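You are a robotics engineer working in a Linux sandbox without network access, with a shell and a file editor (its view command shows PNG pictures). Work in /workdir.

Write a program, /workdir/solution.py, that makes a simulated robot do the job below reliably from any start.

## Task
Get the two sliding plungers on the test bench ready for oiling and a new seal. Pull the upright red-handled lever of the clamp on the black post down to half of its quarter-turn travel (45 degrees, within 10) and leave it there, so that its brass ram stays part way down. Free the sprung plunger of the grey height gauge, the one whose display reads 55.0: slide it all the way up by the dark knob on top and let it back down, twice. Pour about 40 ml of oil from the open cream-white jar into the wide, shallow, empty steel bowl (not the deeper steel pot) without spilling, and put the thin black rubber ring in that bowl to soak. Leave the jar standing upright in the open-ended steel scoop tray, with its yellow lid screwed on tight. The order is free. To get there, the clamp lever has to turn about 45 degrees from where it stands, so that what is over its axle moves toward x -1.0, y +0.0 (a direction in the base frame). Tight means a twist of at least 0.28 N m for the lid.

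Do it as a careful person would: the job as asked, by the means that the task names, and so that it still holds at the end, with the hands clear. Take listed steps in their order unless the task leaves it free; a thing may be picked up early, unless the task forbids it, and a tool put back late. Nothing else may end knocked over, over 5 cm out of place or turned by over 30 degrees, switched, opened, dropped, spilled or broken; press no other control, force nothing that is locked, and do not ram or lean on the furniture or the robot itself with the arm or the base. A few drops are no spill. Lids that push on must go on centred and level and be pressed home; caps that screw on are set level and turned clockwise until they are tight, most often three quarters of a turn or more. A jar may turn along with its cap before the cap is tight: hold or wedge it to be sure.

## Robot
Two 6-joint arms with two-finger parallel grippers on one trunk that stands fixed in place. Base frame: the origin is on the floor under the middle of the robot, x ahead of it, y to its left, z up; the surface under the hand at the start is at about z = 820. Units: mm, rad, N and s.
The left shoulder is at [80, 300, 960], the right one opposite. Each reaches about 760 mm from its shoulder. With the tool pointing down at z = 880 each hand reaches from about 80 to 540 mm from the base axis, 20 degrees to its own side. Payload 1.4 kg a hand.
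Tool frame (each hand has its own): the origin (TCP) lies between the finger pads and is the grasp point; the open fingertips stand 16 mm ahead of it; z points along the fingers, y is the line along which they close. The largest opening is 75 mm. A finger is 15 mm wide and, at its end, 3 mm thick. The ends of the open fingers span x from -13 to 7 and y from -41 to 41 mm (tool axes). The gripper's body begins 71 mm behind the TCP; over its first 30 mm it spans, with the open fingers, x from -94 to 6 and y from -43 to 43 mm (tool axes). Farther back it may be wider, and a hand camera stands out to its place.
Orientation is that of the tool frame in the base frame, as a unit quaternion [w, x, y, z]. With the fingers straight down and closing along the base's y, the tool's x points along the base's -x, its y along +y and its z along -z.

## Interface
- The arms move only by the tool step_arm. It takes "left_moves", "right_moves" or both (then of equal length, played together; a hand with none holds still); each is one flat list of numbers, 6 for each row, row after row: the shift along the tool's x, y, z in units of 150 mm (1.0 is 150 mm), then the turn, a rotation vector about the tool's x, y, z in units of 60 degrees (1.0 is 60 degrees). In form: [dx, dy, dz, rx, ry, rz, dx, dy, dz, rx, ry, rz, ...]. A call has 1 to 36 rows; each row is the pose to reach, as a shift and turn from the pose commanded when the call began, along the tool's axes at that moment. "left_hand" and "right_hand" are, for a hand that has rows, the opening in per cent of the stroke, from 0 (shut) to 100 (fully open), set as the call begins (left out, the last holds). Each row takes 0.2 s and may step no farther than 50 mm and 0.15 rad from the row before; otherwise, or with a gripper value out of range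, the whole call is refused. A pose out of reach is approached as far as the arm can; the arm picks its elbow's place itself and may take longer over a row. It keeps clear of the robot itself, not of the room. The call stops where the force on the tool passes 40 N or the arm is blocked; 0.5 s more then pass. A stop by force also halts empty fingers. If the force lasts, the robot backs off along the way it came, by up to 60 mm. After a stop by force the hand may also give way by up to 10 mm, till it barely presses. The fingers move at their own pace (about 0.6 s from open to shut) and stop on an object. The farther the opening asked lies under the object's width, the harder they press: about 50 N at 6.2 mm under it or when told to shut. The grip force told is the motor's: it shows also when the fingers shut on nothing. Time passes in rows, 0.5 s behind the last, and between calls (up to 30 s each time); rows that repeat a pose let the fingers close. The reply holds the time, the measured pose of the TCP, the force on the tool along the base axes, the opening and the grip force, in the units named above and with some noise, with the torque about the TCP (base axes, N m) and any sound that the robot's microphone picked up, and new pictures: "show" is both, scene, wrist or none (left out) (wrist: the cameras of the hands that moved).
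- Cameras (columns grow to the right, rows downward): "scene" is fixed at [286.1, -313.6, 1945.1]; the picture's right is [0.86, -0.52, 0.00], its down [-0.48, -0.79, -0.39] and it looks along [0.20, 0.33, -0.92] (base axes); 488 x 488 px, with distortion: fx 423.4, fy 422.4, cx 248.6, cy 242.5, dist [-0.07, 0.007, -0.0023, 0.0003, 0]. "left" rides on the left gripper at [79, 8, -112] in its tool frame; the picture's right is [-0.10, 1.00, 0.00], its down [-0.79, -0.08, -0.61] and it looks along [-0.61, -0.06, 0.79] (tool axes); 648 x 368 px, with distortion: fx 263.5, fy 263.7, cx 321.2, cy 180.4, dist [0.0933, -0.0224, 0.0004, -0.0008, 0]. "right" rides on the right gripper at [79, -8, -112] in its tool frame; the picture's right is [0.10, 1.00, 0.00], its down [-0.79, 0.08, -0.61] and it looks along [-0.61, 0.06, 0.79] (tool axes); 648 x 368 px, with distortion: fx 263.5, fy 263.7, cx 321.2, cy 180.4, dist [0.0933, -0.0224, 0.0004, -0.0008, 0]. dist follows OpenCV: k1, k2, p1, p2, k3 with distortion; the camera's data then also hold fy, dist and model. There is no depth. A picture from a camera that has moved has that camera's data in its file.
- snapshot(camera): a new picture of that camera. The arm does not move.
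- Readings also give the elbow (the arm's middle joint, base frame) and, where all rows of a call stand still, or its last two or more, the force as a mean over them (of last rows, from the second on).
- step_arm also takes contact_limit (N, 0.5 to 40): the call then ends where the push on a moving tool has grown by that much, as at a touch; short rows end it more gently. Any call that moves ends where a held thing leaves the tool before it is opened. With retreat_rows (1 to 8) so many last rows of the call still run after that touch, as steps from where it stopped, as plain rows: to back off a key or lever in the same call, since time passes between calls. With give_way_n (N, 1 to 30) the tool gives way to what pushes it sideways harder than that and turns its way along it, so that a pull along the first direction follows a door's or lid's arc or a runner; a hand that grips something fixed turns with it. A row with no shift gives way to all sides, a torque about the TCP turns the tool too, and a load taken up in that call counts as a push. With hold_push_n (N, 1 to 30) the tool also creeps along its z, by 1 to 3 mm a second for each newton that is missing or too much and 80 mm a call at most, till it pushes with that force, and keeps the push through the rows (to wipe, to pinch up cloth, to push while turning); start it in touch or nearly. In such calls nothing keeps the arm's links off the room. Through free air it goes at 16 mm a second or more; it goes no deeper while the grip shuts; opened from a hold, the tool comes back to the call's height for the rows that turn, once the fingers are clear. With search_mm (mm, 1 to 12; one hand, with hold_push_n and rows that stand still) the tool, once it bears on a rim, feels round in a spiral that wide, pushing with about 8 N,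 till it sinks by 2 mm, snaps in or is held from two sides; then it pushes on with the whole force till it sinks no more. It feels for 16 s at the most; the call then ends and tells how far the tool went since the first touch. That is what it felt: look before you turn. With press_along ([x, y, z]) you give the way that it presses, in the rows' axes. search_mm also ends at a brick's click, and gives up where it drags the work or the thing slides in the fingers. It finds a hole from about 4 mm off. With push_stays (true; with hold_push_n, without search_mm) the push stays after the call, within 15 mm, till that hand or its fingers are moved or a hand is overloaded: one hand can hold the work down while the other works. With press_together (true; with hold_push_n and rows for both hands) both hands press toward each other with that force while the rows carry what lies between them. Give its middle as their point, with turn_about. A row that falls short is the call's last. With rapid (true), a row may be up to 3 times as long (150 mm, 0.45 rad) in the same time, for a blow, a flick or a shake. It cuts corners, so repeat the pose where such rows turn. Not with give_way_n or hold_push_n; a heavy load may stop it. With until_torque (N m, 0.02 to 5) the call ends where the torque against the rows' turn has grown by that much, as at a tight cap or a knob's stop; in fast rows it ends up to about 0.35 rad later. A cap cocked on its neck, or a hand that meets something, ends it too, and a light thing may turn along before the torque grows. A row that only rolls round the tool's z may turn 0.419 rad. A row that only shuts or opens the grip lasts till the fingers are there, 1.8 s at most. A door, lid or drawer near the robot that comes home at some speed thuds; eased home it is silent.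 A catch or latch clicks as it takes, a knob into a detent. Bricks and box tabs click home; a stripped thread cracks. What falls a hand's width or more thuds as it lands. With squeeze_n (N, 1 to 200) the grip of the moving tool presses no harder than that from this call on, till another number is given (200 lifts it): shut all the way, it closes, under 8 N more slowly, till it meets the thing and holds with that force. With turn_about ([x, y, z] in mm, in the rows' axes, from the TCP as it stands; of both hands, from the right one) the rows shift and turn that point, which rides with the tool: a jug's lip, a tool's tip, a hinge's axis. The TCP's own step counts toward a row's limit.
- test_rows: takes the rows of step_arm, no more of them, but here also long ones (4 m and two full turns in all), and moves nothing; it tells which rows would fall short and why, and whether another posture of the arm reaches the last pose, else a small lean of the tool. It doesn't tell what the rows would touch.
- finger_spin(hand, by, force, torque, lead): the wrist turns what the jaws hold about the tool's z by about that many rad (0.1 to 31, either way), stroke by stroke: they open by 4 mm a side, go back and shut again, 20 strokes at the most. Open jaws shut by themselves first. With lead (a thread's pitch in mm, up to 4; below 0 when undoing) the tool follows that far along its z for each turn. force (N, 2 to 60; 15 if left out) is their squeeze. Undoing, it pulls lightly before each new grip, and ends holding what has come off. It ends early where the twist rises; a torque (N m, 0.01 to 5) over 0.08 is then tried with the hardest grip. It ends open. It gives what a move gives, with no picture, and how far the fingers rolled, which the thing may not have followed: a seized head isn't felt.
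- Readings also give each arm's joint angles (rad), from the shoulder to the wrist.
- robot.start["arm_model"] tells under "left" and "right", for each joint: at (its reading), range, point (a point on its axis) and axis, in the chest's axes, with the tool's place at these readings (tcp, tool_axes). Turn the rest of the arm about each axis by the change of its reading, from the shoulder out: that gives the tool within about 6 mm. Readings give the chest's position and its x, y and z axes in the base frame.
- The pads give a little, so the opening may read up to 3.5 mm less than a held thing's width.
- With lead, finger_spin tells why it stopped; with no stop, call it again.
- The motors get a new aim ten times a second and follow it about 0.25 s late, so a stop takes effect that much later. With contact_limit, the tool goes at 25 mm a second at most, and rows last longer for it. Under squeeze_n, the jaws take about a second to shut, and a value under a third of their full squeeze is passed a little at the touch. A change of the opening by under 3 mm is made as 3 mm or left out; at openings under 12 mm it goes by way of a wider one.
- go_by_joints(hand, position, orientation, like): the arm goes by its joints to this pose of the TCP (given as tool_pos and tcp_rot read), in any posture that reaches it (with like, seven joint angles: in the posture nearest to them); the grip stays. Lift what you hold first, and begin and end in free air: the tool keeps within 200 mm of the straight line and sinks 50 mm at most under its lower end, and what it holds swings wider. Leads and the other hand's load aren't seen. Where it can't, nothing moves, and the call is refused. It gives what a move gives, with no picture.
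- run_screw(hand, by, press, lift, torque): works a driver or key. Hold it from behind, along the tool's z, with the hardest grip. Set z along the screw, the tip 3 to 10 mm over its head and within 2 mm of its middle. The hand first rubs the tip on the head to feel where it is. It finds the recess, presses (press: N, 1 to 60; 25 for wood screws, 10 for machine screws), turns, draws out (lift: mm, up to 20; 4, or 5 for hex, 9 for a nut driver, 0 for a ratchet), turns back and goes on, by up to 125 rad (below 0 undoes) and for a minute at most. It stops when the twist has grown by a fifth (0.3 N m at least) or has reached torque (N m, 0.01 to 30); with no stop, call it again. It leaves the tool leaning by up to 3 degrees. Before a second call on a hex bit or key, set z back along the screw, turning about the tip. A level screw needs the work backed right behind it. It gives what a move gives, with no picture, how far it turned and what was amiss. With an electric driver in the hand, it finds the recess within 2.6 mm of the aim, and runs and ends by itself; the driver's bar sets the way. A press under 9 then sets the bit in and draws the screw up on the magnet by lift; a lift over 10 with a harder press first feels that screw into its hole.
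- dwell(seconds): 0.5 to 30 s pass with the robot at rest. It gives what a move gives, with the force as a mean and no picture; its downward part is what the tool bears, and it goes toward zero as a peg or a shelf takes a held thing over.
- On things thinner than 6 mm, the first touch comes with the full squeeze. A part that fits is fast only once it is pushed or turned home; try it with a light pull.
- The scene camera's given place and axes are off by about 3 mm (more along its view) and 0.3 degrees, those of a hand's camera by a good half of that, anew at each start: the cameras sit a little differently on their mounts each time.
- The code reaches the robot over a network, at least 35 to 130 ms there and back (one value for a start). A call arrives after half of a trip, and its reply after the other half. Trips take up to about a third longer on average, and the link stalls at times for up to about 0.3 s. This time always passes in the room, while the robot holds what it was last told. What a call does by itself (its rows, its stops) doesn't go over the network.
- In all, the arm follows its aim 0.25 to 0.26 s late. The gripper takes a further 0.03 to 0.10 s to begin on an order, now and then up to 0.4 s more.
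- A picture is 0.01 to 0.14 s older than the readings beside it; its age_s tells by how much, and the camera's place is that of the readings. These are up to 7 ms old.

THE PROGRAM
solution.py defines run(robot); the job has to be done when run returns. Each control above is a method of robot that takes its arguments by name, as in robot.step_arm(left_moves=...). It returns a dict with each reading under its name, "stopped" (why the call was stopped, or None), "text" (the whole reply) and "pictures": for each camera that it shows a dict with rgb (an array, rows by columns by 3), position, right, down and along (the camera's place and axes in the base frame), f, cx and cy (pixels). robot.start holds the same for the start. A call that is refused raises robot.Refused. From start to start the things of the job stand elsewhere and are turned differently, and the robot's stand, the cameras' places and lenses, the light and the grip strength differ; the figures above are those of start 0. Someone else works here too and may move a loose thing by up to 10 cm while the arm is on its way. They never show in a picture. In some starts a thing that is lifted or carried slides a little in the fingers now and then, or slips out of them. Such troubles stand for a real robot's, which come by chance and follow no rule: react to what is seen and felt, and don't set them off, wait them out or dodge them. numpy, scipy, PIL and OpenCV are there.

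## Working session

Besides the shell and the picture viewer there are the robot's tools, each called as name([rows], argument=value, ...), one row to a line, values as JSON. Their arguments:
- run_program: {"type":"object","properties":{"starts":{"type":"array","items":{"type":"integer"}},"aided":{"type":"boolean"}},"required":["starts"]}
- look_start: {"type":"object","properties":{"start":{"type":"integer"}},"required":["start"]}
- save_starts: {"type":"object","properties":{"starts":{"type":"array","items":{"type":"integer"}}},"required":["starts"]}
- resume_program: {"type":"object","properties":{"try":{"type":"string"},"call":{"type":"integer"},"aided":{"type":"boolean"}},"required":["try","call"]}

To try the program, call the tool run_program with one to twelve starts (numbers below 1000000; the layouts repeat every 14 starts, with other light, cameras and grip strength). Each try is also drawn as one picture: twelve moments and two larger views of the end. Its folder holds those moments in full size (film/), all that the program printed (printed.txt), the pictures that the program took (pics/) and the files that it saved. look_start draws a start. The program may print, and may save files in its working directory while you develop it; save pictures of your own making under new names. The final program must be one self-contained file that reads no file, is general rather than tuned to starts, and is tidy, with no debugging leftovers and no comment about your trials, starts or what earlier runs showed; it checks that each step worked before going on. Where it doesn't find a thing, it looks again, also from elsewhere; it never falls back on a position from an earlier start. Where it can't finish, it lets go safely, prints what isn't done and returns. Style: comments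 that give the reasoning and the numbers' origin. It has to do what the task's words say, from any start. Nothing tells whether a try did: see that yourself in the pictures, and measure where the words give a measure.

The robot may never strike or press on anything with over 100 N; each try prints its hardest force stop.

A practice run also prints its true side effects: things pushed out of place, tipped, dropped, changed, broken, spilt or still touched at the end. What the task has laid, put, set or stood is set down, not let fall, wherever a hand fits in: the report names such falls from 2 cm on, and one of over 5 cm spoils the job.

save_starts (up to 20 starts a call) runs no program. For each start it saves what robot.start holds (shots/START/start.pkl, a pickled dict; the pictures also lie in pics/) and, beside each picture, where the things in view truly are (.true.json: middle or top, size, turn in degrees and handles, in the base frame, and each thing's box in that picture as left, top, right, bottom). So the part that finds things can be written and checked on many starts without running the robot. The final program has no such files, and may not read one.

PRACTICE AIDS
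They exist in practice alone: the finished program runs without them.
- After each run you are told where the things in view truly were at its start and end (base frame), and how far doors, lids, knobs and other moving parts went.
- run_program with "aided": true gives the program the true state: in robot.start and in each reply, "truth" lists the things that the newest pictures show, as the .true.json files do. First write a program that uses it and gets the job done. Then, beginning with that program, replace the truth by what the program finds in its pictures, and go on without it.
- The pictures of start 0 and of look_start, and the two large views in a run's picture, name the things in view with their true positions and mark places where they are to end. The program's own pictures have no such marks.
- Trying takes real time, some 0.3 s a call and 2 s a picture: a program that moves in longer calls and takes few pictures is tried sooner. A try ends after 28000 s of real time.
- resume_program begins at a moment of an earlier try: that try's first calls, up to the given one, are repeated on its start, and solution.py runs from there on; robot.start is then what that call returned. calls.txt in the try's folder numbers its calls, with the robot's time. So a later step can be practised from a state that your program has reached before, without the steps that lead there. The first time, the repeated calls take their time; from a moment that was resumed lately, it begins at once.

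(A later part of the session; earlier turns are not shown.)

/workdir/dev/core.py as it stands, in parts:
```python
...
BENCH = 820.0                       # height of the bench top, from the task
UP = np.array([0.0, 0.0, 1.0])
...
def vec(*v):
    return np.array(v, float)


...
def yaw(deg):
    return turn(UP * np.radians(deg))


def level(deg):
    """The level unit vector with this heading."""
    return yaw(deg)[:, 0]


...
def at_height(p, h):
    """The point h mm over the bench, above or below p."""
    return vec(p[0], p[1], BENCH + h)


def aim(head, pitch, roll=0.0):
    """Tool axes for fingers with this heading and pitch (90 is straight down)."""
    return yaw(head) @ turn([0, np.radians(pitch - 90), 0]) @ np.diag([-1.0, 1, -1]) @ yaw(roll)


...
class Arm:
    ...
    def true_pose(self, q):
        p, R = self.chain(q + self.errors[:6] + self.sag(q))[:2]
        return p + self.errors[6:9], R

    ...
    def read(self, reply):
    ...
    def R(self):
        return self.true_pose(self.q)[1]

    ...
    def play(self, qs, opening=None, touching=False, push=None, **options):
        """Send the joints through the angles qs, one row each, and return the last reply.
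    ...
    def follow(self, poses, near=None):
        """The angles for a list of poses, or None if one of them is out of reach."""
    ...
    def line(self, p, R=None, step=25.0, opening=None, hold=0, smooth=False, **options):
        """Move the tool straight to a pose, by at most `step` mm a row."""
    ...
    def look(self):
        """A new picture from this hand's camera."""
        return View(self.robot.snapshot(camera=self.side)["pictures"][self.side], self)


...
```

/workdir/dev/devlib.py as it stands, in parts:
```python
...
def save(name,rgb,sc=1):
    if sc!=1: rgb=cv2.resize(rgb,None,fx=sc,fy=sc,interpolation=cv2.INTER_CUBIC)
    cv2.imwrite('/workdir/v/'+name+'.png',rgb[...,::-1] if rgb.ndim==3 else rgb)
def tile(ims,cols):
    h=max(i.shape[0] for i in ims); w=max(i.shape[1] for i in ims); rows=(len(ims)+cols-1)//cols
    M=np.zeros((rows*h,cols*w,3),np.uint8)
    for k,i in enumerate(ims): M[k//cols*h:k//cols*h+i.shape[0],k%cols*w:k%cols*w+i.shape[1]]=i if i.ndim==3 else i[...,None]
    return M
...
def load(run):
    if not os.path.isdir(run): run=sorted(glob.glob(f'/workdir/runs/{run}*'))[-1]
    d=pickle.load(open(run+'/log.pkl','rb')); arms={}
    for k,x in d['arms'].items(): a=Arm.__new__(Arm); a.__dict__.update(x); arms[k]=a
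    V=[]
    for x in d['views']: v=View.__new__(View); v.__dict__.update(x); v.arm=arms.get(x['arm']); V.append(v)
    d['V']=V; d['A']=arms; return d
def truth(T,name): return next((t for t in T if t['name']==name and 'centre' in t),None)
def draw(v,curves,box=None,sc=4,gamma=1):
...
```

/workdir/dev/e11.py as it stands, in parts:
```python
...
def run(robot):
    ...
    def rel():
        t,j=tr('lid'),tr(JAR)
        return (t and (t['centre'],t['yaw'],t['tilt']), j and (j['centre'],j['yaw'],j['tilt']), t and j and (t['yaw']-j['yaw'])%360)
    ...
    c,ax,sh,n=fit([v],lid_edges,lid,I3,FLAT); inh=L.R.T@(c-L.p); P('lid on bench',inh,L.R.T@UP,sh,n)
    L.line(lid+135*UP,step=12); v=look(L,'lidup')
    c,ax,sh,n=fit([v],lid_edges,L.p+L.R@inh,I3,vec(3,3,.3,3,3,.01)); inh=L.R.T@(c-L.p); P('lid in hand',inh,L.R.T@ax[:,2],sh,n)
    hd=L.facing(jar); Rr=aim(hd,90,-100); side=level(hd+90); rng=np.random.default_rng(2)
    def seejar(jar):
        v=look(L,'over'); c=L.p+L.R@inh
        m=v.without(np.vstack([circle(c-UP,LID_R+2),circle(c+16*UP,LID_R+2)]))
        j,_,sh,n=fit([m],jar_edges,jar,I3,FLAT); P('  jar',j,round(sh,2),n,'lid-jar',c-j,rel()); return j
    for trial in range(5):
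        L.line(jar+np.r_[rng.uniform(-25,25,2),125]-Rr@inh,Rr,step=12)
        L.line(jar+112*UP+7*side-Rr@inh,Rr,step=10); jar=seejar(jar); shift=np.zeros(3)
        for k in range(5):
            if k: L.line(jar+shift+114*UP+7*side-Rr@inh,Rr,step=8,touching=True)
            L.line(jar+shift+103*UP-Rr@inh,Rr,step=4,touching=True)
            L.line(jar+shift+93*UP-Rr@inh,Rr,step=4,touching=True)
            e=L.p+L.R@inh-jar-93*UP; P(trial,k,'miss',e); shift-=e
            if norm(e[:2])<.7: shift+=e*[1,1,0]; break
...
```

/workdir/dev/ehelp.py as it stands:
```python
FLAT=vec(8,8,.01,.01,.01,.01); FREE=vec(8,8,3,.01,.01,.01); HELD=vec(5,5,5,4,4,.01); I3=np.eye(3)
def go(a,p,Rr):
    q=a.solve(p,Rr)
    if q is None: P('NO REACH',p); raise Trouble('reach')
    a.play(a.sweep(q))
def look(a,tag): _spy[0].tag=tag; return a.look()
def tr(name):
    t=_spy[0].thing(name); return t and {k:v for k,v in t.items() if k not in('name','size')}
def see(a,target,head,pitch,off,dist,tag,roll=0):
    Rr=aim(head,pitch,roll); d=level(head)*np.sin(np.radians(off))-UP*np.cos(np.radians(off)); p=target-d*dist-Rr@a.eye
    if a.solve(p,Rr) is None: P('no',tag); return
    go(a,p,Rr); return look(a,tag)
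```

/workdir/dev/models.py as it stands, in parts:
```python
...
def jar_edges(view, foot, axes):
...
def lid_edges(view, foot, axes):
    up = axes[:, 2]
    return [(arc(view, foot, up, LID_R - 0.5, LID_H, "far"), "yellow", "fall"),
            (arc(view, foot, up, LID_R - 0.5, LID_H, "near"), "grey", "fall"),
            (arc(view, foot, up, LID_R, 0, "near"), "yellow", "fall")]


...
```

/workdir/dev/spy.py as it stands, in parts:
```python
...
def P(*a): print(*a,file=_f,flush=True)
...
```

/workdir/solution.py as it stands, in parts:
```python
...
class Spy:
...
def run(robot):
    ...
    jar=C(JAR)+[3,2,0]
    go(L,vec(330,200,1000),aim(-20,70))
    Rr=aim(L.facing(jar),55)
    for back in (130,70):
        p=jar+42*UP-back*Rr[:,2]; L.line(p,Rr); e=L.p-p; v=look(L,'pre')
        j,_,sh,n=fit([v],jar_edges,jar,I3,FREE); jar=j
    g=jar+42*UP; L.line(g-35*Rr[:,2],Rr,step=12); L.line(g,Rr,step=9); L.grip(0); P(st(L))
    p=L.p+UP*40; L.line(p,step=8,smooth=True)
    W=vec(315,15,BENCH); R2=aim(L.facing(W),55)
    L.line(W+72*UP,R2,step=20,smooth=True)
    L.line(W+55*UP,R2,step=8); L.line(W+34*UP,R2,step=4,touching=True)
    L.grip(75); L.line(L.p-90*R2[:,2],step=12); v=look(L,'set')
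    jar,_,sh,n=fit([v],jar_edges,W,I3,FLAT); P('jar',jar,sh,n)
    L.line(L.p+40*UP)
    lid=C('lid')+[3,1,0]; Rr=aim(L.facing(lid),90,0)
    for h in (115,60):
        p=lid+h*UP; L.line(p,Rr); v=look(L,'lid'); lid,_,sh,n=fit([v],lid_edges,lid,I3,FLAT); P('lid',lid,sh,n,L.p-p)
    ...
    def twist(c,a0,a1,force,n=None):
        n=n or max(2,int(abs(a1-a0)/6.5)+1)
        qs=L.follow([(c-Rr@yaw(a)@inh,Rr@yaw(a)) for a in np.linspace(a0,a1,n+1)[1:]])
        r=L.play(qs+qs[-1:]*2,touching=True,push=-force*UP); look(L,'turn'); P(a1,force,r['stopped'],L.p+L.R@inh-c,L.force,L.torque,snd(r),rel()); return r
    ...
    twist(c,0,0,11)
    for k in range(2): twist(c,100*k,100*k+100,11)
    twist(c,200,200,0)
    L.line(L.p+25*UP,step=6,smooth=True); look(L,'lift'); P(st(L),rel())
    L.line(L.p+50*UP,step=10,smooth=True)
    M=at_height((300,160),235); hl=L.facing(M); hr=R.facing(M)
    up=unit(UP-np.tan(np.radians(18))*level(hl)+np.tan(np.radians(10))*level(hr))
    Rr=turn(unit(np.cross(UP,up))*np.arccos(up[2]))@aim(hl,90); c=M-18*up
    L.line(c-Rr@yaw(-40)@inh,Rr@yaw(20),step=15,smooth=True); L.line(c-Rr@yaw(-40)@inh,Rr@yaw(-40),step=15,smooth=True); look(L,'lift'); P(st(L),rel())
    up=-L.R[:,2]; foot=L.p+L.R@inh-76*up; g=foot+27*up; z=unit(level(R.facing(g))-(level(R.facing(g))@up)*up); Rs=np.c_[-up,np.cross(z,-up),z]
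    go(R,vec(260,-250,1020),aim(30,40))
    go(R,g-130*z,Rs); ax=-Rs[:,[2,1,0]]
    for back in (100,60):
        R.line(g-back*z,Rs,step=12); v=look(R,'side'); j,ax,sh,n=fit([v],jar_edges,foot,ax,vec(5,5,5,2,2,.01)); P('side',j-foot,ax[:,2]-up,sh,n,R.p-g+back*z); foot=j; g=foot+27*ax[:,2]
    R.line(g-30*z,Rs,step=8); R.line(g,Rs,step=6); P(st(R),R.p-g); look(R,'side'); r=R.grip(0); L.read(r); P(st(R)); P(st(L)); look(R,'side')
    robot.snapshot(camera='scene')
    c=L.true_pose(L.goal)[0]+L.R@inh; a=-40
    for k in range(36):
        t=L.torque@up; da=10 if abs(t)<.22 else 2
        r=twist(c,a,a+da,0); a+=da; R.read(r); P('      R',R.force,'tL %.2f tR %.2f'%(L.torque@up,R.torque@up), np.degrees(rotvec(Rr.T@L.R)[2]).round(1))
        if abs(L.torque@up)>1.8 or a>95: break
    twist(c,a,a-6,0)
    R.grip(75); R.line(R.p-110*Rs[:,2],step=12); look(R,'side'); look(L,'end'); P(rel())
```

View /workdir/v/a.png

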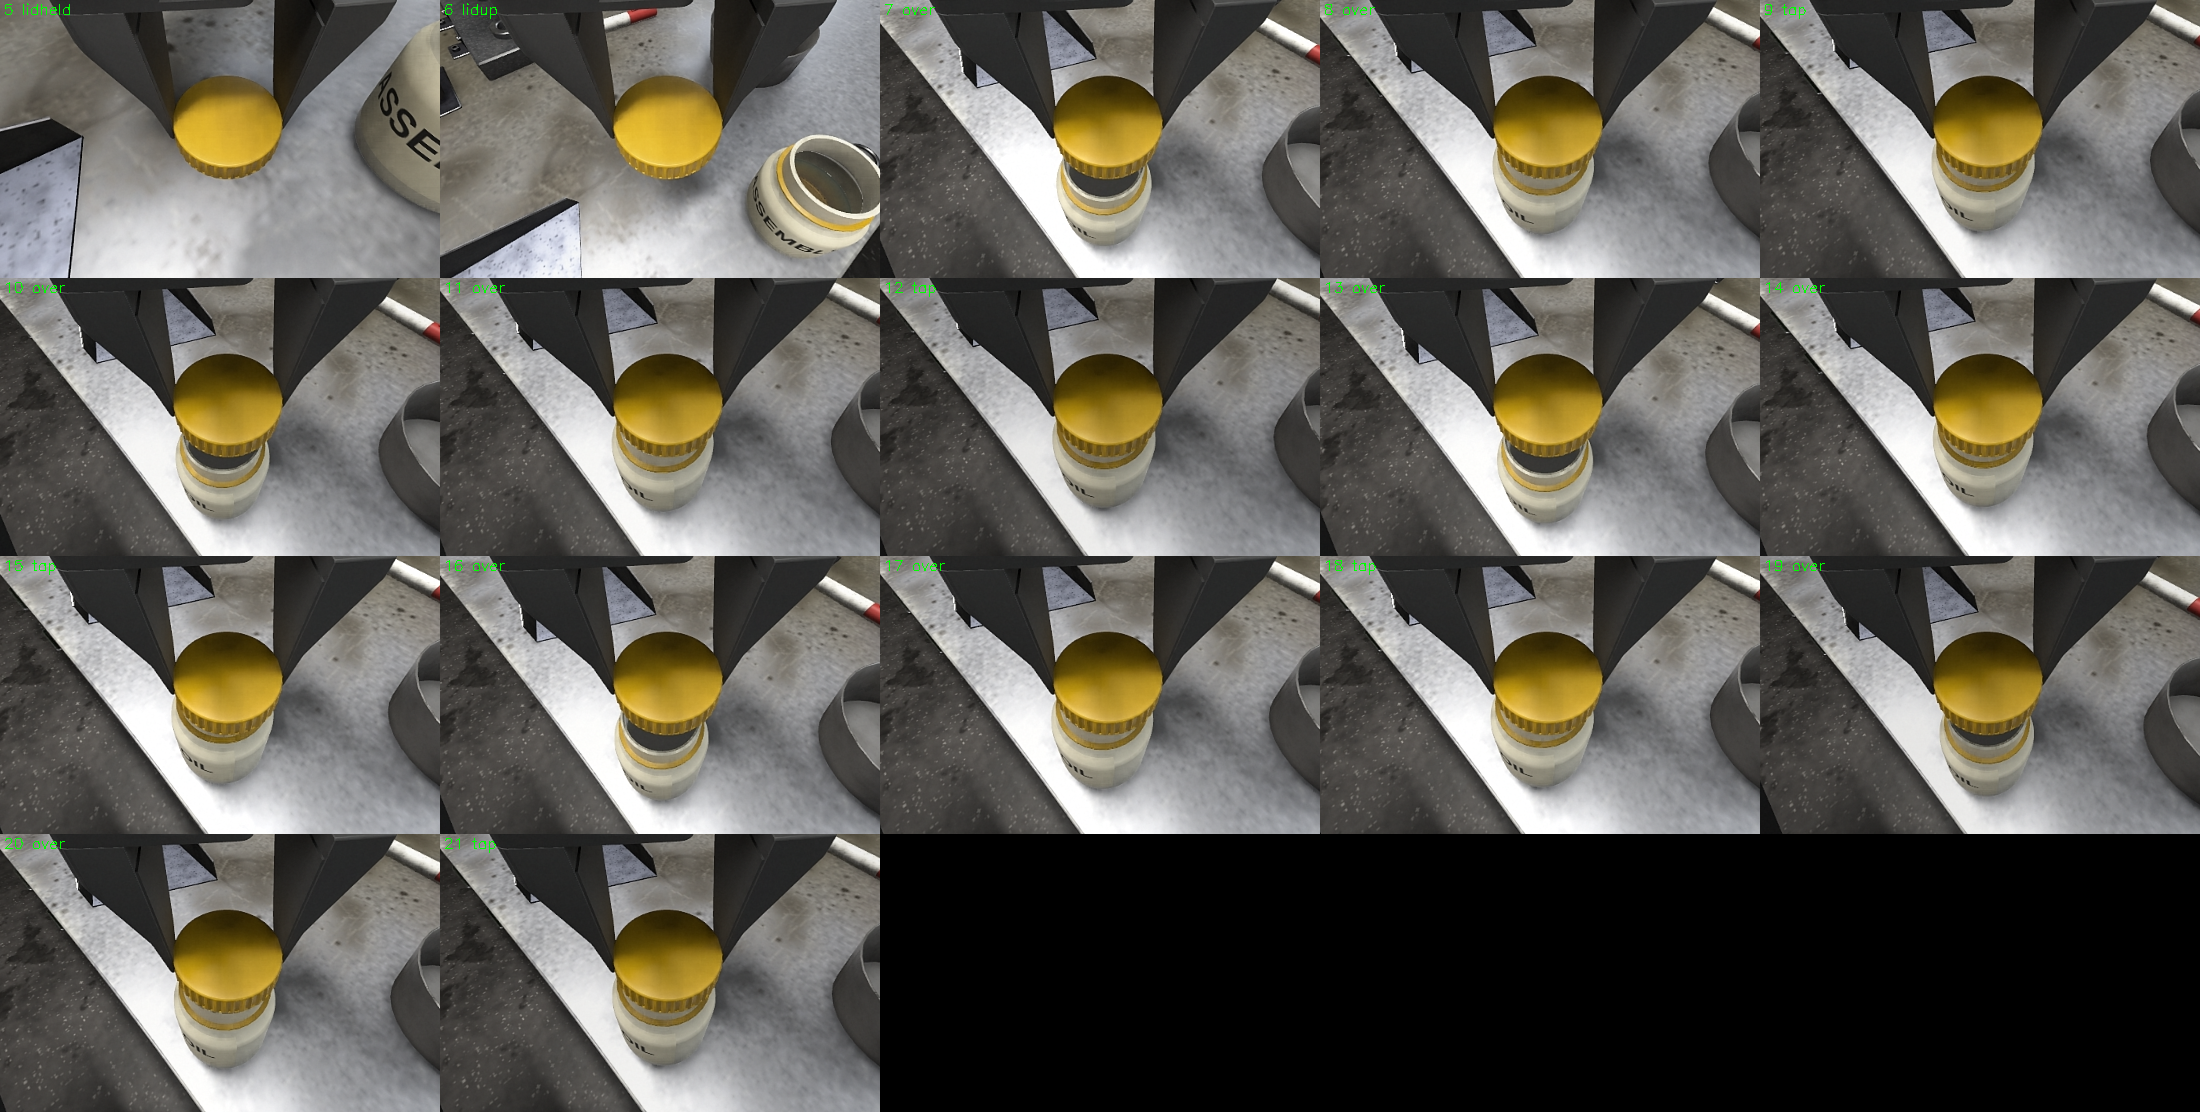

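```bash
cd /workdir/dev; grep -E '^tap|^jar|^lid' ../runs/013_start7/out.txt | cut -c1-150; python3 - <<'EOF'
from devlib import *
exec(open('models.py').read())
d=load('015'); V=d['V']; L=d['A']['left']
ims=[]
for i in (7,8,9):
    v=V[i]; p,R=L.true_pose(v.q); c=p+R@vec(.16,.32,17.31); jar=vec(320.15,9.28,820)
    cur=[e[0][0] for e in jar_edges(v,jar,np.eye(3))]; cur2=[e[0][0] for e in lid_edges(v,c,np.eye(3))]
    ims.append(draw(v,[np.vstack(cur),np.vstack(cur2)],box=(250,10,390,200),sc=4)[::-1,::-1]); print(R[:,2],L.errors.round(3))
save('a',tile(ims,3))
EOF
```

```text
jar [521.05  51.32 819.38] 0.95570307970047 146 [-2.58 -2.6   0.73]
jar [521.81  53.39 819.53] 0.9260080456733704 146 [ 0.42  1.17 -0.84]
jar [320.48  11.53 820.  ] 0.8424657583236694 146
lid [393.22  82.58 820.  ] 0.9634146094322205 82 [-1.58 -0.48 -2.76]
lid [393.17  81.82 820.  ] 0.9036144614219666 83 [ 0.17 -0.99  0.15]
lid in hand [-0.65 -0.01 18.52] [ 0.02  0.01 -1.  ] 1.0 58
tap [0.07 3.7 ] [ 2.3  -3.41 84.83] [ 4.8 -3.2  5.2] [ 1. -2. 48.] [318.0, 6.0, 866.0] 2 5
tap [-2.14  3.69] [ 0.65 -2.87 85.7 ] [ 1.4 -0.9  6.2] [ 1. -1. 49.] [318.0, 7.0, 866.0] 2 5
tap [-1.13  0.54] [-1.29 -2.36 86.12] [ 4.8 -1.9  8.7] [-1.  0. 51.] [318.0, 7.0, 864.0] 1 1
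tap [1.97 0.46] [ 0.51 -0.43 78.37] [ 0.7 -0.2  3.2] [ 0.  0. 43.] [317.0, 7.0, 864.0] 0 0
tap [ 0.3  -1.83] [-1.87 -2.35 78.55] [ 2.7 -1.5  4.8] [ 0.  0. 43.] [316.0, 7.0, 864.0] 0 0
tap [1.52 1.23] [ 0.28  1.39 78.45] [ 2.8 -3.1  3.7] [ 0.  0. 43.] [317.0, 10.0, 864.0] 0 0
tap [-1.02  2.73] [-2.51  2.34 78.59] [ 3.7 -2.3  7. ] [ 0.  0. 43.] [316.0, 12.0, 864.0] 0 0
tap [-1.18  0.72] [-2.65  0.85 78.57] [ 4.2 -2.5  5.9] [ 0.  0. 43.] [316.0, 10.0, 864.0] 0 0
tap [-2.2   0.42] [-3.52  0.42 78.59] [ 3.2 -1.1  5.4] [ 0.  0. 43.] [315.0, 10.0, 864.0] 0 0
tap [-1.78 -0.43] [-3.37 -0.94 78.56] [ 2.6 -2.2  4.6] [ 0. -1. 43.] [315.0, 9.0, 864.0] 0 0
tap [ 1.5  -0.32] [-0.43 -0.02 78.45] [ 4.5 -4.5  5.3] [ 0.  0. 43.] [317.0, 9.0, 864.0] 0 0
tap [-0.09  3.88] [-0.54  4.45 78.58] [ 2.3 -2.2  4.6] [ 0.  0. 43.] [317.0, 13.0, 864.0] 0 0
tap [2.77 2.35] [ 1.52  3.36 78.57] [-2.9  2.4  0.7] [ 0. -1. 43.] [318.0, 12.0, 864.0] 0 0
tap [ 0.25 -0.34] [-2.55 -0.65 78.67] [ 3.4 -1.5  5.2] [ 0.  0. 43.] [316.0, 9.0, 864.0] 0 0
tap [-2.04  3.82] [-3.59  4.06 78.59] [ 2.7 -2.6  3.4] [ 1.  0. 43.] [313.0, 12.0, 864.0] 0 0
tap [ 0.1 -1.3] [-1.85 -1.34 78.36] [ 1.7 -0.3  4.3] [ 0.  0. 43.] [316.0, 8.0, 864.0] 0 0
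tap [0.74 2.66] [-0.97  3.19 78.56] [ 0.6 -1.3  3. ] [ 0. -1. 43.] [316.0, 12.0, 864.0] 0 0
tap [0.68 3.5 ] [-1.15  4.3  78.56] [ 2.8 -2.   4.8] [ 0.  0. 43.] [316.0, 13.0, 864.0] 0 0
tap [-2.76  1.17] [-3.78  0.66 78.47] [ 3.3 -2.   7.2] [ 0.  0. 43.] [314.0, 10.0, 864.0] 0 0
tap [-0.24 -1.63] [-1.75 -0.34 78.57] [-3.2  3.4  0.8] [ 0. -1. 43.] [316.0, 9.0, 864.0] 0 0
tap [0.85 3.12] [-0.    3.5  78.66] [ 3.1 -2.3  5. ] [ 0.  0. 43.] [317.0, 12.0, 864.0] 0 0
tap [ 0.56 -0.44] [-0.91 -0.38 78.74] [ 2.7 -1.3  3.8] [ 0.  0. 43.] [317.0, 9.0, 864.0] 0 0
tap [-0.    1.04] [-1.43  2.91 78.57] [-4.   3.8  0.3] [ 0.  0. 43.] [316.0, 11.0, 864.0] 0 0
[-0.  0. -1.] [-0.01 -0.01 -0.02 -0.02 -0.02 -0.01 -4.04  0.88 -0.64  0.49  2.31 -0.05  0.   -0.01 -0.  ]
[ 0.01 -0.   -1.  ] [-0.01 -0.01 -0.02 -0.02 -0.02 -0.01 -4.04  0.88 -0.64  0.49  2.31 -0.05  0.   -0.01 -0.  ]
[ 0.01 -0.01 -1.  ] [-0.01 -0.01 -0.02 -0.02 -0.02 -0.01 -4.04  0.88 -0.64  0.49  2.31 -0.05  0.   -0.01 -0.  ]
```

View /workdir/v/a.png

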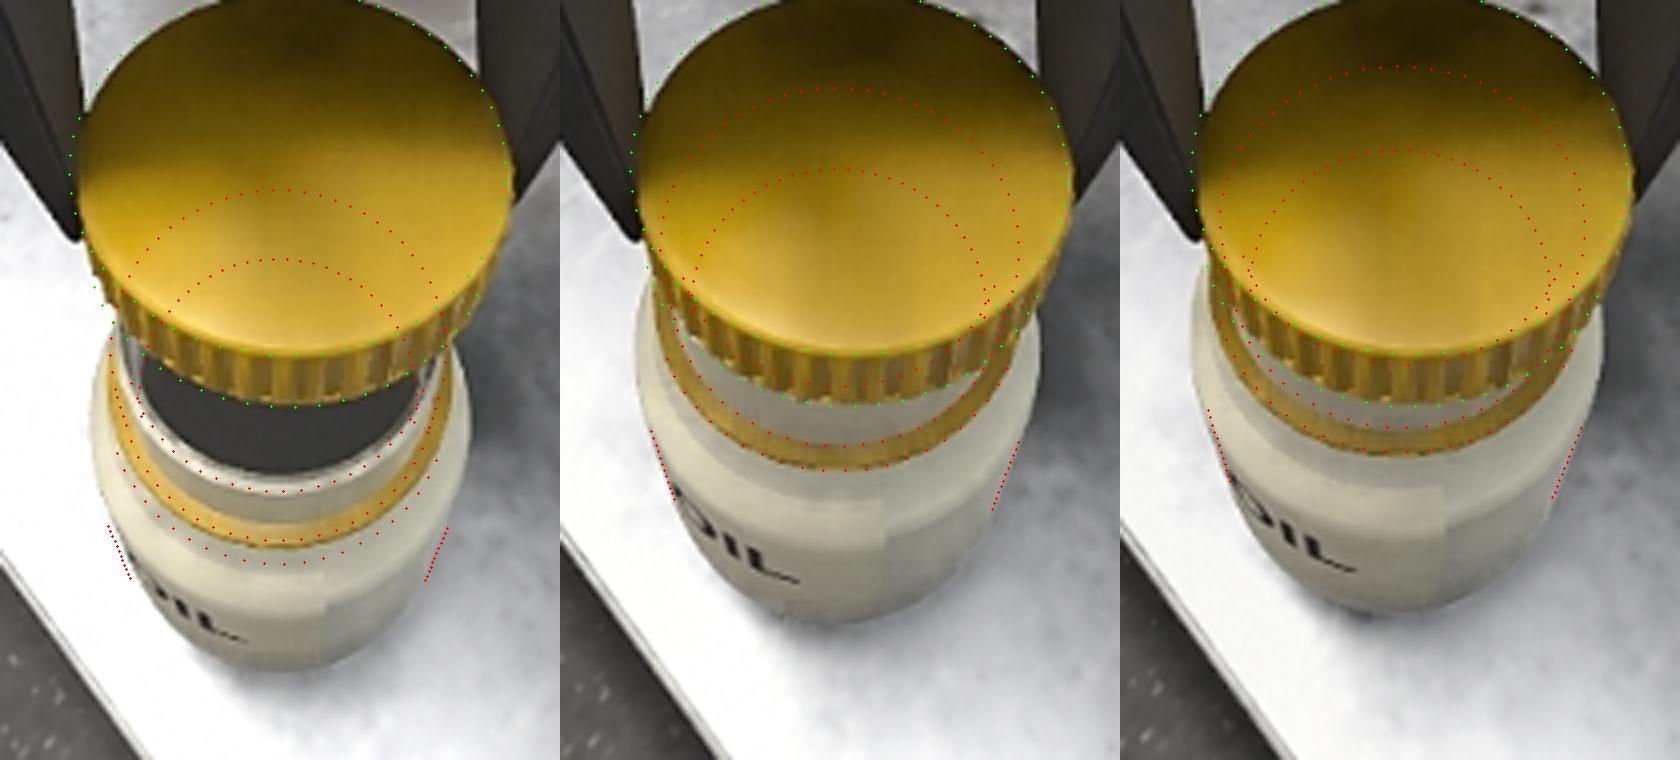

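```bash
cd /workdir/dev; python3 - <<'EOF'
s=open('e11.py').read()
a=s.index("    for trial in range(5):"); b=s.index("    c=L.p+L.R@inh\n    def twist")
s=s[:a]+'''    u=level(hd)
    def pose(o,h,tilt):
        Rt=aim(hd,90-tilt,-100); return jar+o+h*UP-Rt@inh,Rt
    errs=[(0,0),(0,2.5),(0,-2.5),(2.5,0),(-2.5,0),(2,2),(-2,-2),(2,-2),(-2,2),(0,0),(0,0),(0,0)]
    for trial,er in enumerate(errs):
        L.line(*pose(7*side,114,0),step=8); jar=seejar(jar); o=er[0]*u+er[1]*side
        L.line(*pose(o-4*u,108,12),step=6); L.line(*pose(o-4*u,100,12),step=4)
        keys=np.array([(-4,100,12),(-4,90.5,12),(2,89.5,12),(3.5,85,7),(4.5,80,0),(4.5,73,0)])
        path=[np.array([np.interp(t,range(len(keys)),keys[:,k]) for k in range(3)]) for t in np.arange(.25,len(keys)-.99,.25)]
        qs=L.follow([pose(o+d*u,h,t) for d,h,t in path])
        if trial==0:
            for k in range(0,20,4):
                L.play(qs[k:k+4],touching=True); look(L,'tap'); e=L.p+L.R@inh-jar; P('   ',path[k+3],vec(e@u,e@side,e[2]),L.force,rel())
        else: L.play(qs,touching=True)
        e=L.p+L.R@inh-jar; look(L,'tap'); P('TAP',er,vec(e@u,e@side,e[2]),L.force,rel())
        if trial>=9 and e[2]<82: break
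        jar=at_height(L.p+L.R@inh,0) if e[2]<82 else jar
        L.line(*pose(0*u,118,0),step=5,touching=True)
    else: return
'''+s[b:]
s=s.replace("P('  jar',j,round(sh,2),n,'lid-jar',c-j,rel())","P('  jar',j,round(sh,2),n)")
open('e12.py','w').write(s)
EOF
cat core.py edges.py models.py survey.py spy.py ehelp.py e12.py > ../solution.py
```

```text
(no output)
```

resume_program(try="006_start7", call=36, aided=true)

```text
start 7: the program crashed; ended at 200 s after 106 calls; force stops 0; side effects: oil jar/cap is still touched; picture: runs/016_start7/film.png
truly, at the start (base frame, mm): clamp lever middle [688.0, -208.0, 1068.0], turned to 0.0 degrees (shut 0.0, open 90.0); gauge lifting knob middle [670.0, 110.0, 1030.0], slid to -0.0 (shut 0.0, open 40.0); rubber o-ring middle [304.0, -89.0, 822.0], turned 153.0 degrees; weigh bowl top [462.0, -121.0, 824.0], turned -54.0 degrees; assembly oil jar middle [519.0, 50.0, 864.0], turned -132.0 degrees; weighing bowl middle [462.0, -121.0, 848.0], turned -54.0 degrees; steel scoop tray top [395.0, 268.0, 822.0], turned 76.0 degrees; steel scoop tray middle [384.0, 246.0, 855.0], turned 76.0 degrees; lid middle [390.0, 80.0, 827.0], turned -180.0 degrees; dust cap middle [628.0, 386.0, 889.0], turned -180.0 degrees; capped sample valve middle [628.0, 386.0, 862.0], turned -180.0 degrees; water pot middle [650.0, -330.0, 865.0], turned 180.0 degrees; tally button middle [650.0, 242.0, 880.0], slid to -0.0 (shut 0.0, open 4.0); dust cap middle [628.0, 434.0, 889.0], turned -180.0 degrees; capped sample valve middle [628.0, 434.0, 862.0], turned -180.0 degrees; tally zero button middle [650.0, 215.0, 880.0], slid to -0.0 (shut 0.0, open 4.0)
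truly, at the end (base frame, mm): clamp lever middle [688.0, -208.0, 1068.0], turned to 0.0 degrees (shut 0.0, open 90.0); gauge lifting knob middle [670.0, 110.0, 1030.0], slid to -0.0 (shut 0.0, open 40.0); rubber o-ring middle [304.0, -89.0, 822.0], turned 153.0 degrees; weigh bowl top [462.0, -121.0, 824.0], turned -54.0 degrees; assembly oil jar middle [370.0, -26.0, 864.0], turned -154.0 degrees; weighing bowl middle [462.0, -121.0, 848.0], turned -54.0 degrees; steel scoop tray top [395.0, 268.0, 822.0], turned 76.0 degrees; lid middle [370.0, -26.0, 907.0], turned -95.0 degrees; marker cap middle [623.0, -60.0, 830.0], turned -10.0 degrees; marker pen middle [632.0, -10.0, 829.0], turned -10.0 degrees; steel scoop tray middle [384.0, 246.0, 855.0], turned 76.0 degrees; sprung seal head middle [660.0, -180.0, 929.0], slid to -0.0 (shut 0.0, open 5.0); clamp ram middle [660.0, -180.0, 982.0], slid to 0.0 (shut 0.0, open 33.0); tally zero button middle [650.0, 215.0, 880.0], slid to -0.0 (shut 0.0, open 4.0); tally button middle [650.0, 242.0, 880.0], slid to -0.0 (shut 0.0, open 4.0); water pot middle [650.0, -330.0, 865.0], turned 180.0 degrees
truly, parts that move: clamp lever turns from 0 (shut) to 90 (open) degrees: 0 at the start, 0 to 0 on the way, 0 at the end; gauge lifting knob slides from 0 (shut) to 40 (open) mm: -0 at the start, -0 to -0 on the way, -0 at the end; tally button slides from 0 (shut) to 4 (open) mm: -0 at the start, -0 to -0 on the way, -0 at the end; tally zero button slides from 0 (shut) to 4 (open) mm: -0 at the start, -0 to -0 on the way, -0 at the end; clamp ram slides from 0 (shut) to 33 (open) mm: 0 at the start, 0 to 0 on the way, 0 at the end; sprung seal head slides from 0 (shut) to 5 (open) mm: -0 at the start, -0 to -0 on the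 way, -0 at the end; tester power switch turns from 0 (shut) to 60 (open) degrees: 0 at the start, 0 to 0 on the way, 0 at the end
Traceback (most recent call last):
  File "solution.py", line 654, in run
    try: main(r)
         ~~~~^^^
  File "solution.py", line 744, in run
    for k in range(2): twist(c,100*k,100*k+100,11)
                       ~~~~~^^^^^^^^^^^^^^^^^^^^^^
  File "solution.py", line 741, in twist
    r=L.play(qs+qs[-1:]*2,touching=True,push=-force*UP); look(L,'turn'); P(a1,force,r['stopped'],L.p+L.R@inh-c,L.force,L.torque,snd(r),rel()); return r
                ~~^^^^^
TypeError: 'NoneType' object is not subscriptable
```

```bash
cd /workdir/dev; cat ../runs/016_start7/out.txt | cut -c1-200 | tail -n +8
```

```text
lid in hand [-0.17  0.08 17.2 ] [-0.    0.01 -1.  ] 1.0 58
  jar [318.92   9.42 820.  ] 0.93 100
    [-4.  90.5 12. ] [-3.96  1.27 91.17] [-0.5 -0.3  0.9] (([313.0, 11.0, 918.0], -95.0, 12), ([316.0, 9.0, 864.0], -153.0, 0), 58.0)
    [ 2.  89.5 12. ] [-0.79 -0.98 89.49] [0.1 0.  0.4] (([315.0, 9.0, 916.0], -95.0, 11), ([316.0, 9.0, 864.0], -153.0, 1), 58.0)
    [ 3.5 85.   7. ] [ 0.19 -0.39 84.98] [-4.1  4.4 -0.5] (([316.0, 8.0, 912.0], -95.0, 6), ([317.0, 8.0, 864.0], -154.0, 0), 59.0)
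    [ 4.5 80.   0. ] [ 3.02  0.45 80.22] [-7.4  7.  -1.5] (([319.0, 6.0, 907.0], -95.0, 1), ([319.0, 6.0, 864.0], -154.0, 1), 59.0)
    [ 4.5 73.   0. ] [ 3.2   0.17 79.93] [ 3.9 -2.6  6.9] (([319.0, 6.0, 907.0], -95.0, 0), ([319.0, 6.0, 864.0], -154.0, 0), 59.0)
TAP (0, 0) [ 3.2   0.17 79.93] [ 3.9 -2.6  6.9] (([319.0, 6.0, 907.0], -95.0, 0), ([319.0, 6.0, 864.0], -154.0, 0), 59.0)
  jar [321.99  11.45 820.  ] 0.24 89
TAP (0, 2.5) [ 6.99  2.3  80.09] [ 3.2 -2.4  5. ] (([327.0, 6.0, 907.0], -95.0, 1), ([327.0, 6.0, 864.0], -154.0, 1), 59.0)
  jar [328.43   9.58 820.  ] 0.13 99
TAP (0, -2.5) [ 7.   -1.3  79.81] [ 3.  -2.2  5.6] (([330.0, 2.0, 907.0], -95.0, 1), ([330.0, 2.0, 864.0], -154.0, 1), 59.0)
  jar [332.55   6.03 820.  ] 0.12 104
TAP (2.5, 0) [10.23  0.77 80.11] [ 3.5 -2.9  4.7] (([338.0, -3.0, 907.0], -95.0, 1), ([339.0, -3.0, 864.0], -154.0, 1), 59.0)
  jar [339.86   1.36 820.  ] 0.13 101
TAP (-2.5, 0) [ 4.97  0.85 79.88] [ 3.2 -2.3  6.8] (([342.0, -4.0, 907.0], -95.0, 1), ([342.0, -4.0, 864.0], -154.0, 1), 59.0)
  jar [344.14   0.49 820.  ] 0.12 101
TAP (2, 2) [ 9.61  0.65 80.01] [ 4.9 -3.4  6. ] (([349.0, -8.0, 907.0], -94.0, 1), ([350.0, -8.0, 864.0], -154.0, 1), 60.0)
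  jar [351.66  -3.09 820.  ] 0.14 89
TAP (-2, -2) [ 5.79 -0.64 80.03] [ 4.1 -1.3  5.5] (([353.0, -9.0, 907.0], -95.0, 1), ([354.0, -10.0, 864.0], -154.0, 1), 59.0)
  jar [355.01  -5.88 820.  ] 0.14 100
TAP (2, -2) [10.   -1.8  79.98] [ 1.9 -0.1  3.4] (([359.0, -16.0, 907.0], -95.0, 1), ([359.0, -17.0, 864.0], -154.0, 1), 59.0)
  jar [360.86 -14.37 820.  ] 0.12 99
TAP (-2, 2) [ 6.19  1.87 79.78] [-1.4  0.2  3.9] (([365.0, -19.0, 907.0], -95.0, 1), ([365.0, -20.0, 864.0], -154.0, 1), 59.0)
  jar [366.94 -16.65 820.  ] 0.11 100
TAP (0, 0) [ 7.89 -1.42 80.08] [ 3.9 -2.8  4.9] (([369.0, -25.0, 907.0], -95.0, 1), ([370.0, -26.0, 864.0], -154.0, 1), 59.0)
0 11 None [ 0.74 -0.25  0.17] [-5.2  7.3  8.2] [-0.09  0.03 -0.07] [] (([370.0, -26.0, 907.0], -95.0, 0), ([370.0, -26.0, 864.0], -154.0, 0), 59.0)
```

```bash
cd /workdir/dev; python3 - <<'EOF'
from devlib import *
d=load('016'); V=d['V']
for i,v in enumerate(V[7:18],7):
    j=truth(v.truth,'assembly oil jar'); l=truth(v.truth,'lid'); print(i,v.tag,j and (j['centre'],j['tilt']),l and l['centre'])
save('a',tile([V[i].rgb[::-1,::-1][140:,200:-200] for i in range(7,17)],5))
EOF
```

```text
7 over ([316.0, 9.0, 864.0], 0) [323.0, 10.0, 942.0]
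8 tap ([316.0, 9.0, 864.0], 0) [313.0, 11.0, 918.0]
9 tap ([316.0, 9.0, 864.0], 1) [315.0, 9.0, 916.0]
10 tap ([317.0, 8.0, 864.0], 0) [316.0, 8.0, 912.0]
11 tap ([319.0, 6.0, 864.0], 1) [319.0, 6.0, 907.0]
12 tap ([319.0, 6.0, 864.0], 0) [319.0, 6.0, 907.0]
13 tap ([319.0, 6.0, 864.0], 0) [319.0, 6.0, 907.0]
14 over ([323.0, 10.0, 895.0], 1) [323.0, 10.0, 938.0]
15 tap ([327.0, 6.0, 864.0], 1) [327.0, 6.0, 907.0]
16 over ([333.0, 7.0, 897.0], 1) [333.0, 8.0, 940.0]
17 tap ([330.0, 2.0, 864.0], 1) [330.0, 2.0, 907.0]
```

View /workdir/v/a.png

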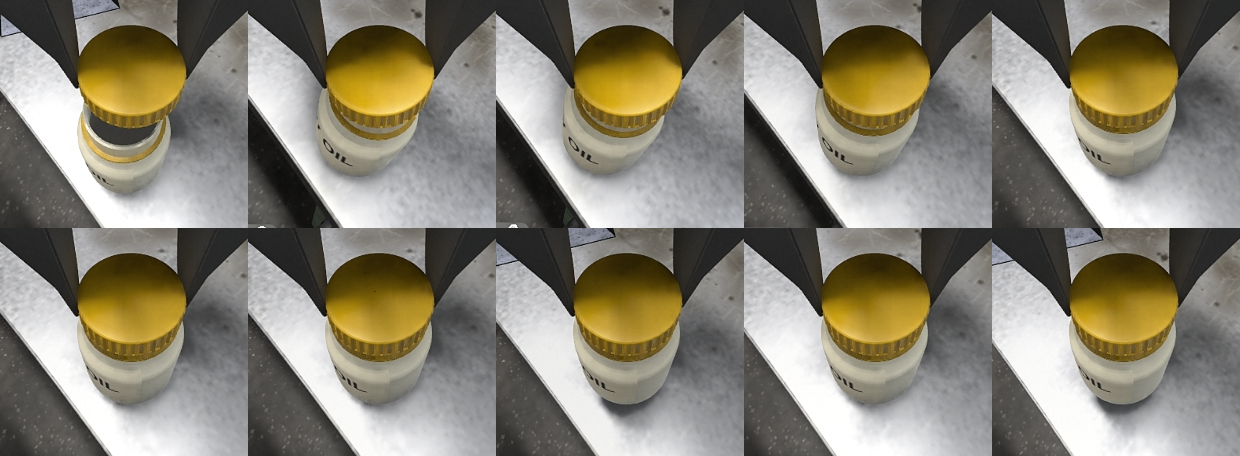

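```bash
cd /workdir/dev
python3 - <<'EOF'
s=open('e12.py').read()
a=s.index("        if trial==0:"); b=s.index("    else: return")
s=s[:a]+'''        if trial<8:
            L.play(qs[:12],touching=True); e=L.p+L.R@inh-jar; look(L,'tap'); P('HOOK',er,vec(e@u,e@side,e[2]),L.force,rel())
            L.line(*pose(o,110,10),step=5,touching=True); continue
        L.play(qs,touching=True)
        e=L.p+L.R@inh-jar; look(L,'tap'); P('TAP',er,vec(e@u,e@side,e[2]),L.force,rel())
        if e[2]<82: break
        L.line(*pose(0*u,118,0),step=5,touching=True)
'''+s[b:]
s=s.replace("errs=[(0,0),(0,2.5),(0,-2.5),(2.5,0),(-2.5,0),(2,2),(-2,-2),(2,-2),(-2,2),(0,0),(0,0),(0,0)]","errs=[(0,2.5),(0,-2.5),(2.5,0),(-2.5,0),(2,2),(-2,-2),(2,-2),(-2,2),(0,0),(0,0),(0,0)]")
s=s.replace("W=vec(315,15,BENCH)","W=vec(305,35,BENCH)").replace("for k in range(2): twist(c,100*k,100*k+100,11)\n    twist(c,200,200,0)","twist(c,0,100,11)\n    twist(c,100,100,0)")
s=s.replace("L.line(c-Rr@yaw(-40)@inh,Rr@yaw(20),step=15,smooth=True); L.line(c-Rr@yaw(-40)@inh,Rr@yaw(-40),step=15,smooth=True)","L.line(c-Rr@yaw(-95)@inh,Rr@yaw(-95),step=15,smooth=True)")
s=s.replace("a=-40\n","a=-95\n").replace("da=10 if abs(t)<.22 else 2","da=(25 if a<0 else 12) if abs(t)<.22 else 2").replace("a>95","a>100")
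open('e12.py','w').write(s)
EOF
cat core.py edges.py models.py survey.py spy.py ehelp.py e12.py > ../solution.py
```

```text
(no output)
```

resume_program(try="006_start7", call=36, aided=true)

```text
start 7: the program crashed; ended at 181 s after 96 calls; force stops 0; side effects: oil jar/cap is still touched; picture: runs/017_start7/film.png
truly, at the start (base frame, mm): clamp lever middle [688.0, -208.0, 1068.0], turned to 0.0 degrees (shut 0.0, open 90.0); gauge lifting knob middle [670.0, 110.0, 1030.0], slid to -0.0 (shut 0.0, open 40.0); rubber o-ring middle [304.0, -89.0, 822.0], turned 153.0 degrees; weigh bowl top [462.0, -121.0, 824.0], turned -54.0 degrees; assembly oil jar middle [519.0, 50.0, 864.0], turned -132.0 degrees; weighing bowl middle [462.0, -121.0, 848.0], turned -54.0 degrees; steel scoop tray top [395.0, 268.0, 822.0], turned 76.0 degrees; steel scoop tray middle [384.0, 246.0, 855.0], turned 76.0 degrees; lid middle [390.0, 80.0, 827.0], turned -180.0 degrees; dust cap middle [628.0, 386.0, 889.0], turned -180.0 degrees; capped sample valve middle [628.0, 386.0, 862.0], turned -180.0 degrees; water pot middle [650.0, -330.0, 865.0], turned 180.0 degrees; tally button middle [650.0, 242.0, 880.0], slid to -0.0 (shut 0.0, open 4.0); dust cap middle [628.0, 434.0, 889.0], turned -180.0 degrees; capped sample valve middle [628.0, 434.0, 862.0], turned -180.0 degrees; tally zero button middle [650.0, 215.0, 880.0], slid to -0.0 (shut 0.0, open 4.0)
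truly, at the end (base frame, mm): clamp lever middle [688.0, -208.0, 1068.0], turned to 0.0 degrees (shut 0.0, open 90.0); gauge lifting knob middle [670.0, 110.0, 1030.0], slid to -0.0 (shut 0.0, open 40.0); rubber o-ring middle [304.0, -89.0, 822.0], turned 153.0 degrees; assembly oil jar middle [317.0, 16.0, 883.0], turned -150.0 degrees; weighing bowl middle [462.0, -121.0, 848.0], turned -54.0 degrees; steel scoop tray top [395.0, 268.0, 822.0], turned 76.0 degrees; lid middle [317.0, 16.0, 925.0], turned 166.0 degrees; steel scoop tray middle [384.0, 246.0, 855.0], turned 76.0 degrees; marker cap middle [623.0, -60.0, 830.0], turned -10.0 degrees; marker pen middle [632.0, -10.0, 829.0], turned -10.0 degrees; tally zero button middle [650.0, 215.0, 880.0], slid to -0.0 (shut 0.0, open 4.0); sprung seal head middle [660.0, -180.0, 929.0], slid to -0.0 (shut 0.0, open 5.0); clamp ram middle [660.0, -180.0, 982.0], slid to 0.0 (shut 0.0, open 33.0); tally button middle [650.0, 242.0, 880.0], slid to -0.0 (shut 0.0, open 4.0); sponge middle [630.0, -445.0, 836.0]; water pot middle [650.0, -330.0, 865.0], turned 180.0 degrees
truly, parts that move: clamp lever turns from 0 (shut) to 90 (open) degrees: 0 at the start, 0 to 0 on the way, 0 at the end; gauge lifting knob slides from 0 (shut) to 40 (open) mm: -0 at the start, -0 to -0 on the way, -0 at the end; tally button slides from 0 (shut) to 4 (open) mm: -0 at the start, -0 to -0 on the way, -0 at the end; tally zero button slides from 0 (shut) to 4 (open) mm: -0 at the start, -0 to -0 on the way, -0 at the end; clamp ram slides from 0 (shut) to 33 (open) mm: 0 at the start, 0 to 0 on the way, 0 at the end; sprung seal head slides from 0 (shut) to 5 (open) mm: -0 at the start, -0 to -0 on the way, -0 at the end; tester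 power switch turns from 0 (shut) to 60 (open) degrees: 0 at the start, 0 to 0 on the way, 0 at the end
Traceback (most recent call last):
  File "solution.py", line 654, in run
    try: main(r)
         ~~~~^^^
  File "solution.py", line 746, in run
    L.line(L.p+50*UP,step=10,smooth=True)
    ~~~~~~^^^^^^^^^^^^^^^^^^^^^^^^^^^^^^^
  File "solution.py", line 238, in line
    raise Trouble(f"the {self.side} hand cannot reach {np.round(p)}")
<run_path>.Trouble: the left hand cannot reach [319.  16. 987.]
```

```bash
cd /workdir/dev; cat ../runs/017_start7/out.txt | cut -c1-200 | tail -n +8; tail -3 ../runs/017_start7/calls.txt | cut -c1-200
```

```text
lid in hand [ 0.31  0.28 18.3 ] [ 0.    0.01 -1.  ] 1.0 59
  jar [308.62  30.72 820.  ] 0.97 97
HOOK (0, 2.5) [ 1.39  1.85 89.9 ] [-0.6  2.6  2. ] (([308.0, 29.0, 917.0], -94.0, 6), ([308.0, 28.0, 864.0], -151.0, 0), 57.0)
  jar [311.59  30.29 820.  ] 0.89 101
HOOK (0, -2.5) [ 2.03 -2.57 83.53] [-2.1  3.1 -1.6] (([309.0, 26.0, 911.0], -94.0, 7), ([310.0, 26.0, 864.0], -153.0, 0), 59.0)
  jar [313.47  28.09 820.  ] 0.87 98
HOOK (2.5, 0) [ 2.72 -1.21 85.04] [-2.4  2.8 -1. ] (([312.0, 24.0, 912.0], -95.0, 6), ([311.0, 24.0, 865.0], -153.0, 1), 58.0)
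  jar [314.74  26.77 820.  ] 0.9 102
HOOK (-2.5, 0) [-0.62 -1.85 84.71] [-2.7  4.7 -2.3] (([311.0, 24.0, 912.0], -94.0, 7), ([311.0, 24.0, 864.0], -152.0, 0), 58.0)
  jar [315.08  26.66 820.  ] 0.91 94
HOOK (2, 2) [ 1.58  0.96 90.11] [-5.8  5.4  1. ] (([314.0, 24.0, 918.0], -95.0, 6), ([312.0, 23.0, 864.0], -152.0, 0), 57.0)
  jar [316.14  25.05 820.  ] 0.87 107
HOOK (-2, -2) [ 0.18 -2.39 85.16] [-4.   3.7 -1.5] (([312.0, 22.0, 912.0], -94.0, 6), ([313.0, 22.0, 864.0], -153.0, 0), 59.0)
  jar [316.17  24.2  820.  ] 0.88 102
HOOK (2, -2) [ 3.16 -2.15 91.13] [-3.3  4.1  1.4] (([314.0, 19.0, 919.0], -94.0, 7), ([314.0, 20.0, 864.0], -153.0, 0), 59.0)
  jar [318.09  22.33 820.  ] 0.87 103
HOOK (-2, 2) [-0.27 -0.06 84.22] [-4.2  5.2 -2.7] (([315.0, 21.0, 911.0], -94.0, 6), ([315.0, 19.0, 864.0], -150.0, 0), 56.0)
  jar [319.41  21.67 820.  ] 0.89 98
TAP (0, 0) [ 1.99 -1.49 79.45] [1.  1.9 7.4] (([318.0, 17.0, 907.0], -94.0, 0), ([317.0, 17.0, 864.0], -149.0, 0), 55.0)
0 11 None [-0.87  1.22  0.97] [ 2.6 -1.4  9.7] [ 0.    0.03 -0.05] [] (([317.0, 17.0, 907.0], -94.0, 0), ([317.0, 17.0, 864.0], -149.0, 0), 55.0)
100 11 None [-0.44 -1.33 -0.45] [-1.01  1.35  9.22] [-0.07  0.08  0.03] [] (([317.0, 18.0, 906.0], 166.0, 0), ([317.0, 18.0, 864.0], -150.0, 0), 316.0)
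100 0 None [-0.54 -1.26  0.86] [-0.9  2.1 -0.5] [0.   0.04 0.02] [] (([317.0, 18.0, 906.0], 166.0, 0), ([317.0, 18.0, 864.0], -150.0, 0), 316.0)
left p=[318.7  16.3 936.9] z=[-0. -0. -1.] F=[-4.2  5.6 -3.7] T=[-0.02  0.01 -0.05] open=56.2 gf=59.7 (([317.0, 16.0, 925.0], 166.0, 0), ([317.0, 16.0, 883.0], -150.0, 0), 316.0)
130 179.2 s snapshot
131 181.2 s step_arm
132 181.3 s snapshot
```

```bash
cd /workdir/dev; python3 - <<'EOF'
s=open('e12.py').read()
s=s.replace("o-4*u,108,12","o-7*u,108,13").replace("o-4*u,100,12","o-7*u,100,13")
s=s.replace("[(-4,100,12),(-4,90.5,12),(2,89.5,12),(3.5,85,7),(4.5,80,0),(4.5,73,0)]","[(-7,100,13),(-7,90.5,13),(3,89.5,13),(4.5,85,7),(5,80,0),(5,73,0)]")
s=s.replace("    L.line(L.p+50*UP,step=10,smooth=True)\n","    L.line(L.p+60*UP,aim(hd,76,0),step=10,smooth=True)\n")
s=s.replace("errs=[(0,2.5),(0,-2.5),(2.5,0),(-2.5,0),(2,2),(-2,-2),(2,-2),(-2,2),","errs=[(0,2.5),(0,-2.5),(0,3.5),(-2.5,0),(2,2),(-2,-2),(2,-2),(-2,2),")
s=s.replace("W=vec(305,35,BENCH)","W=vec(298,40,BENCH)")
open('e12.py','w').write(s)
EOF
cat core.py edges.py models.py survey.py spy.py ehelp.py e12.py > ../solution.py
```

```text
(no output)
```

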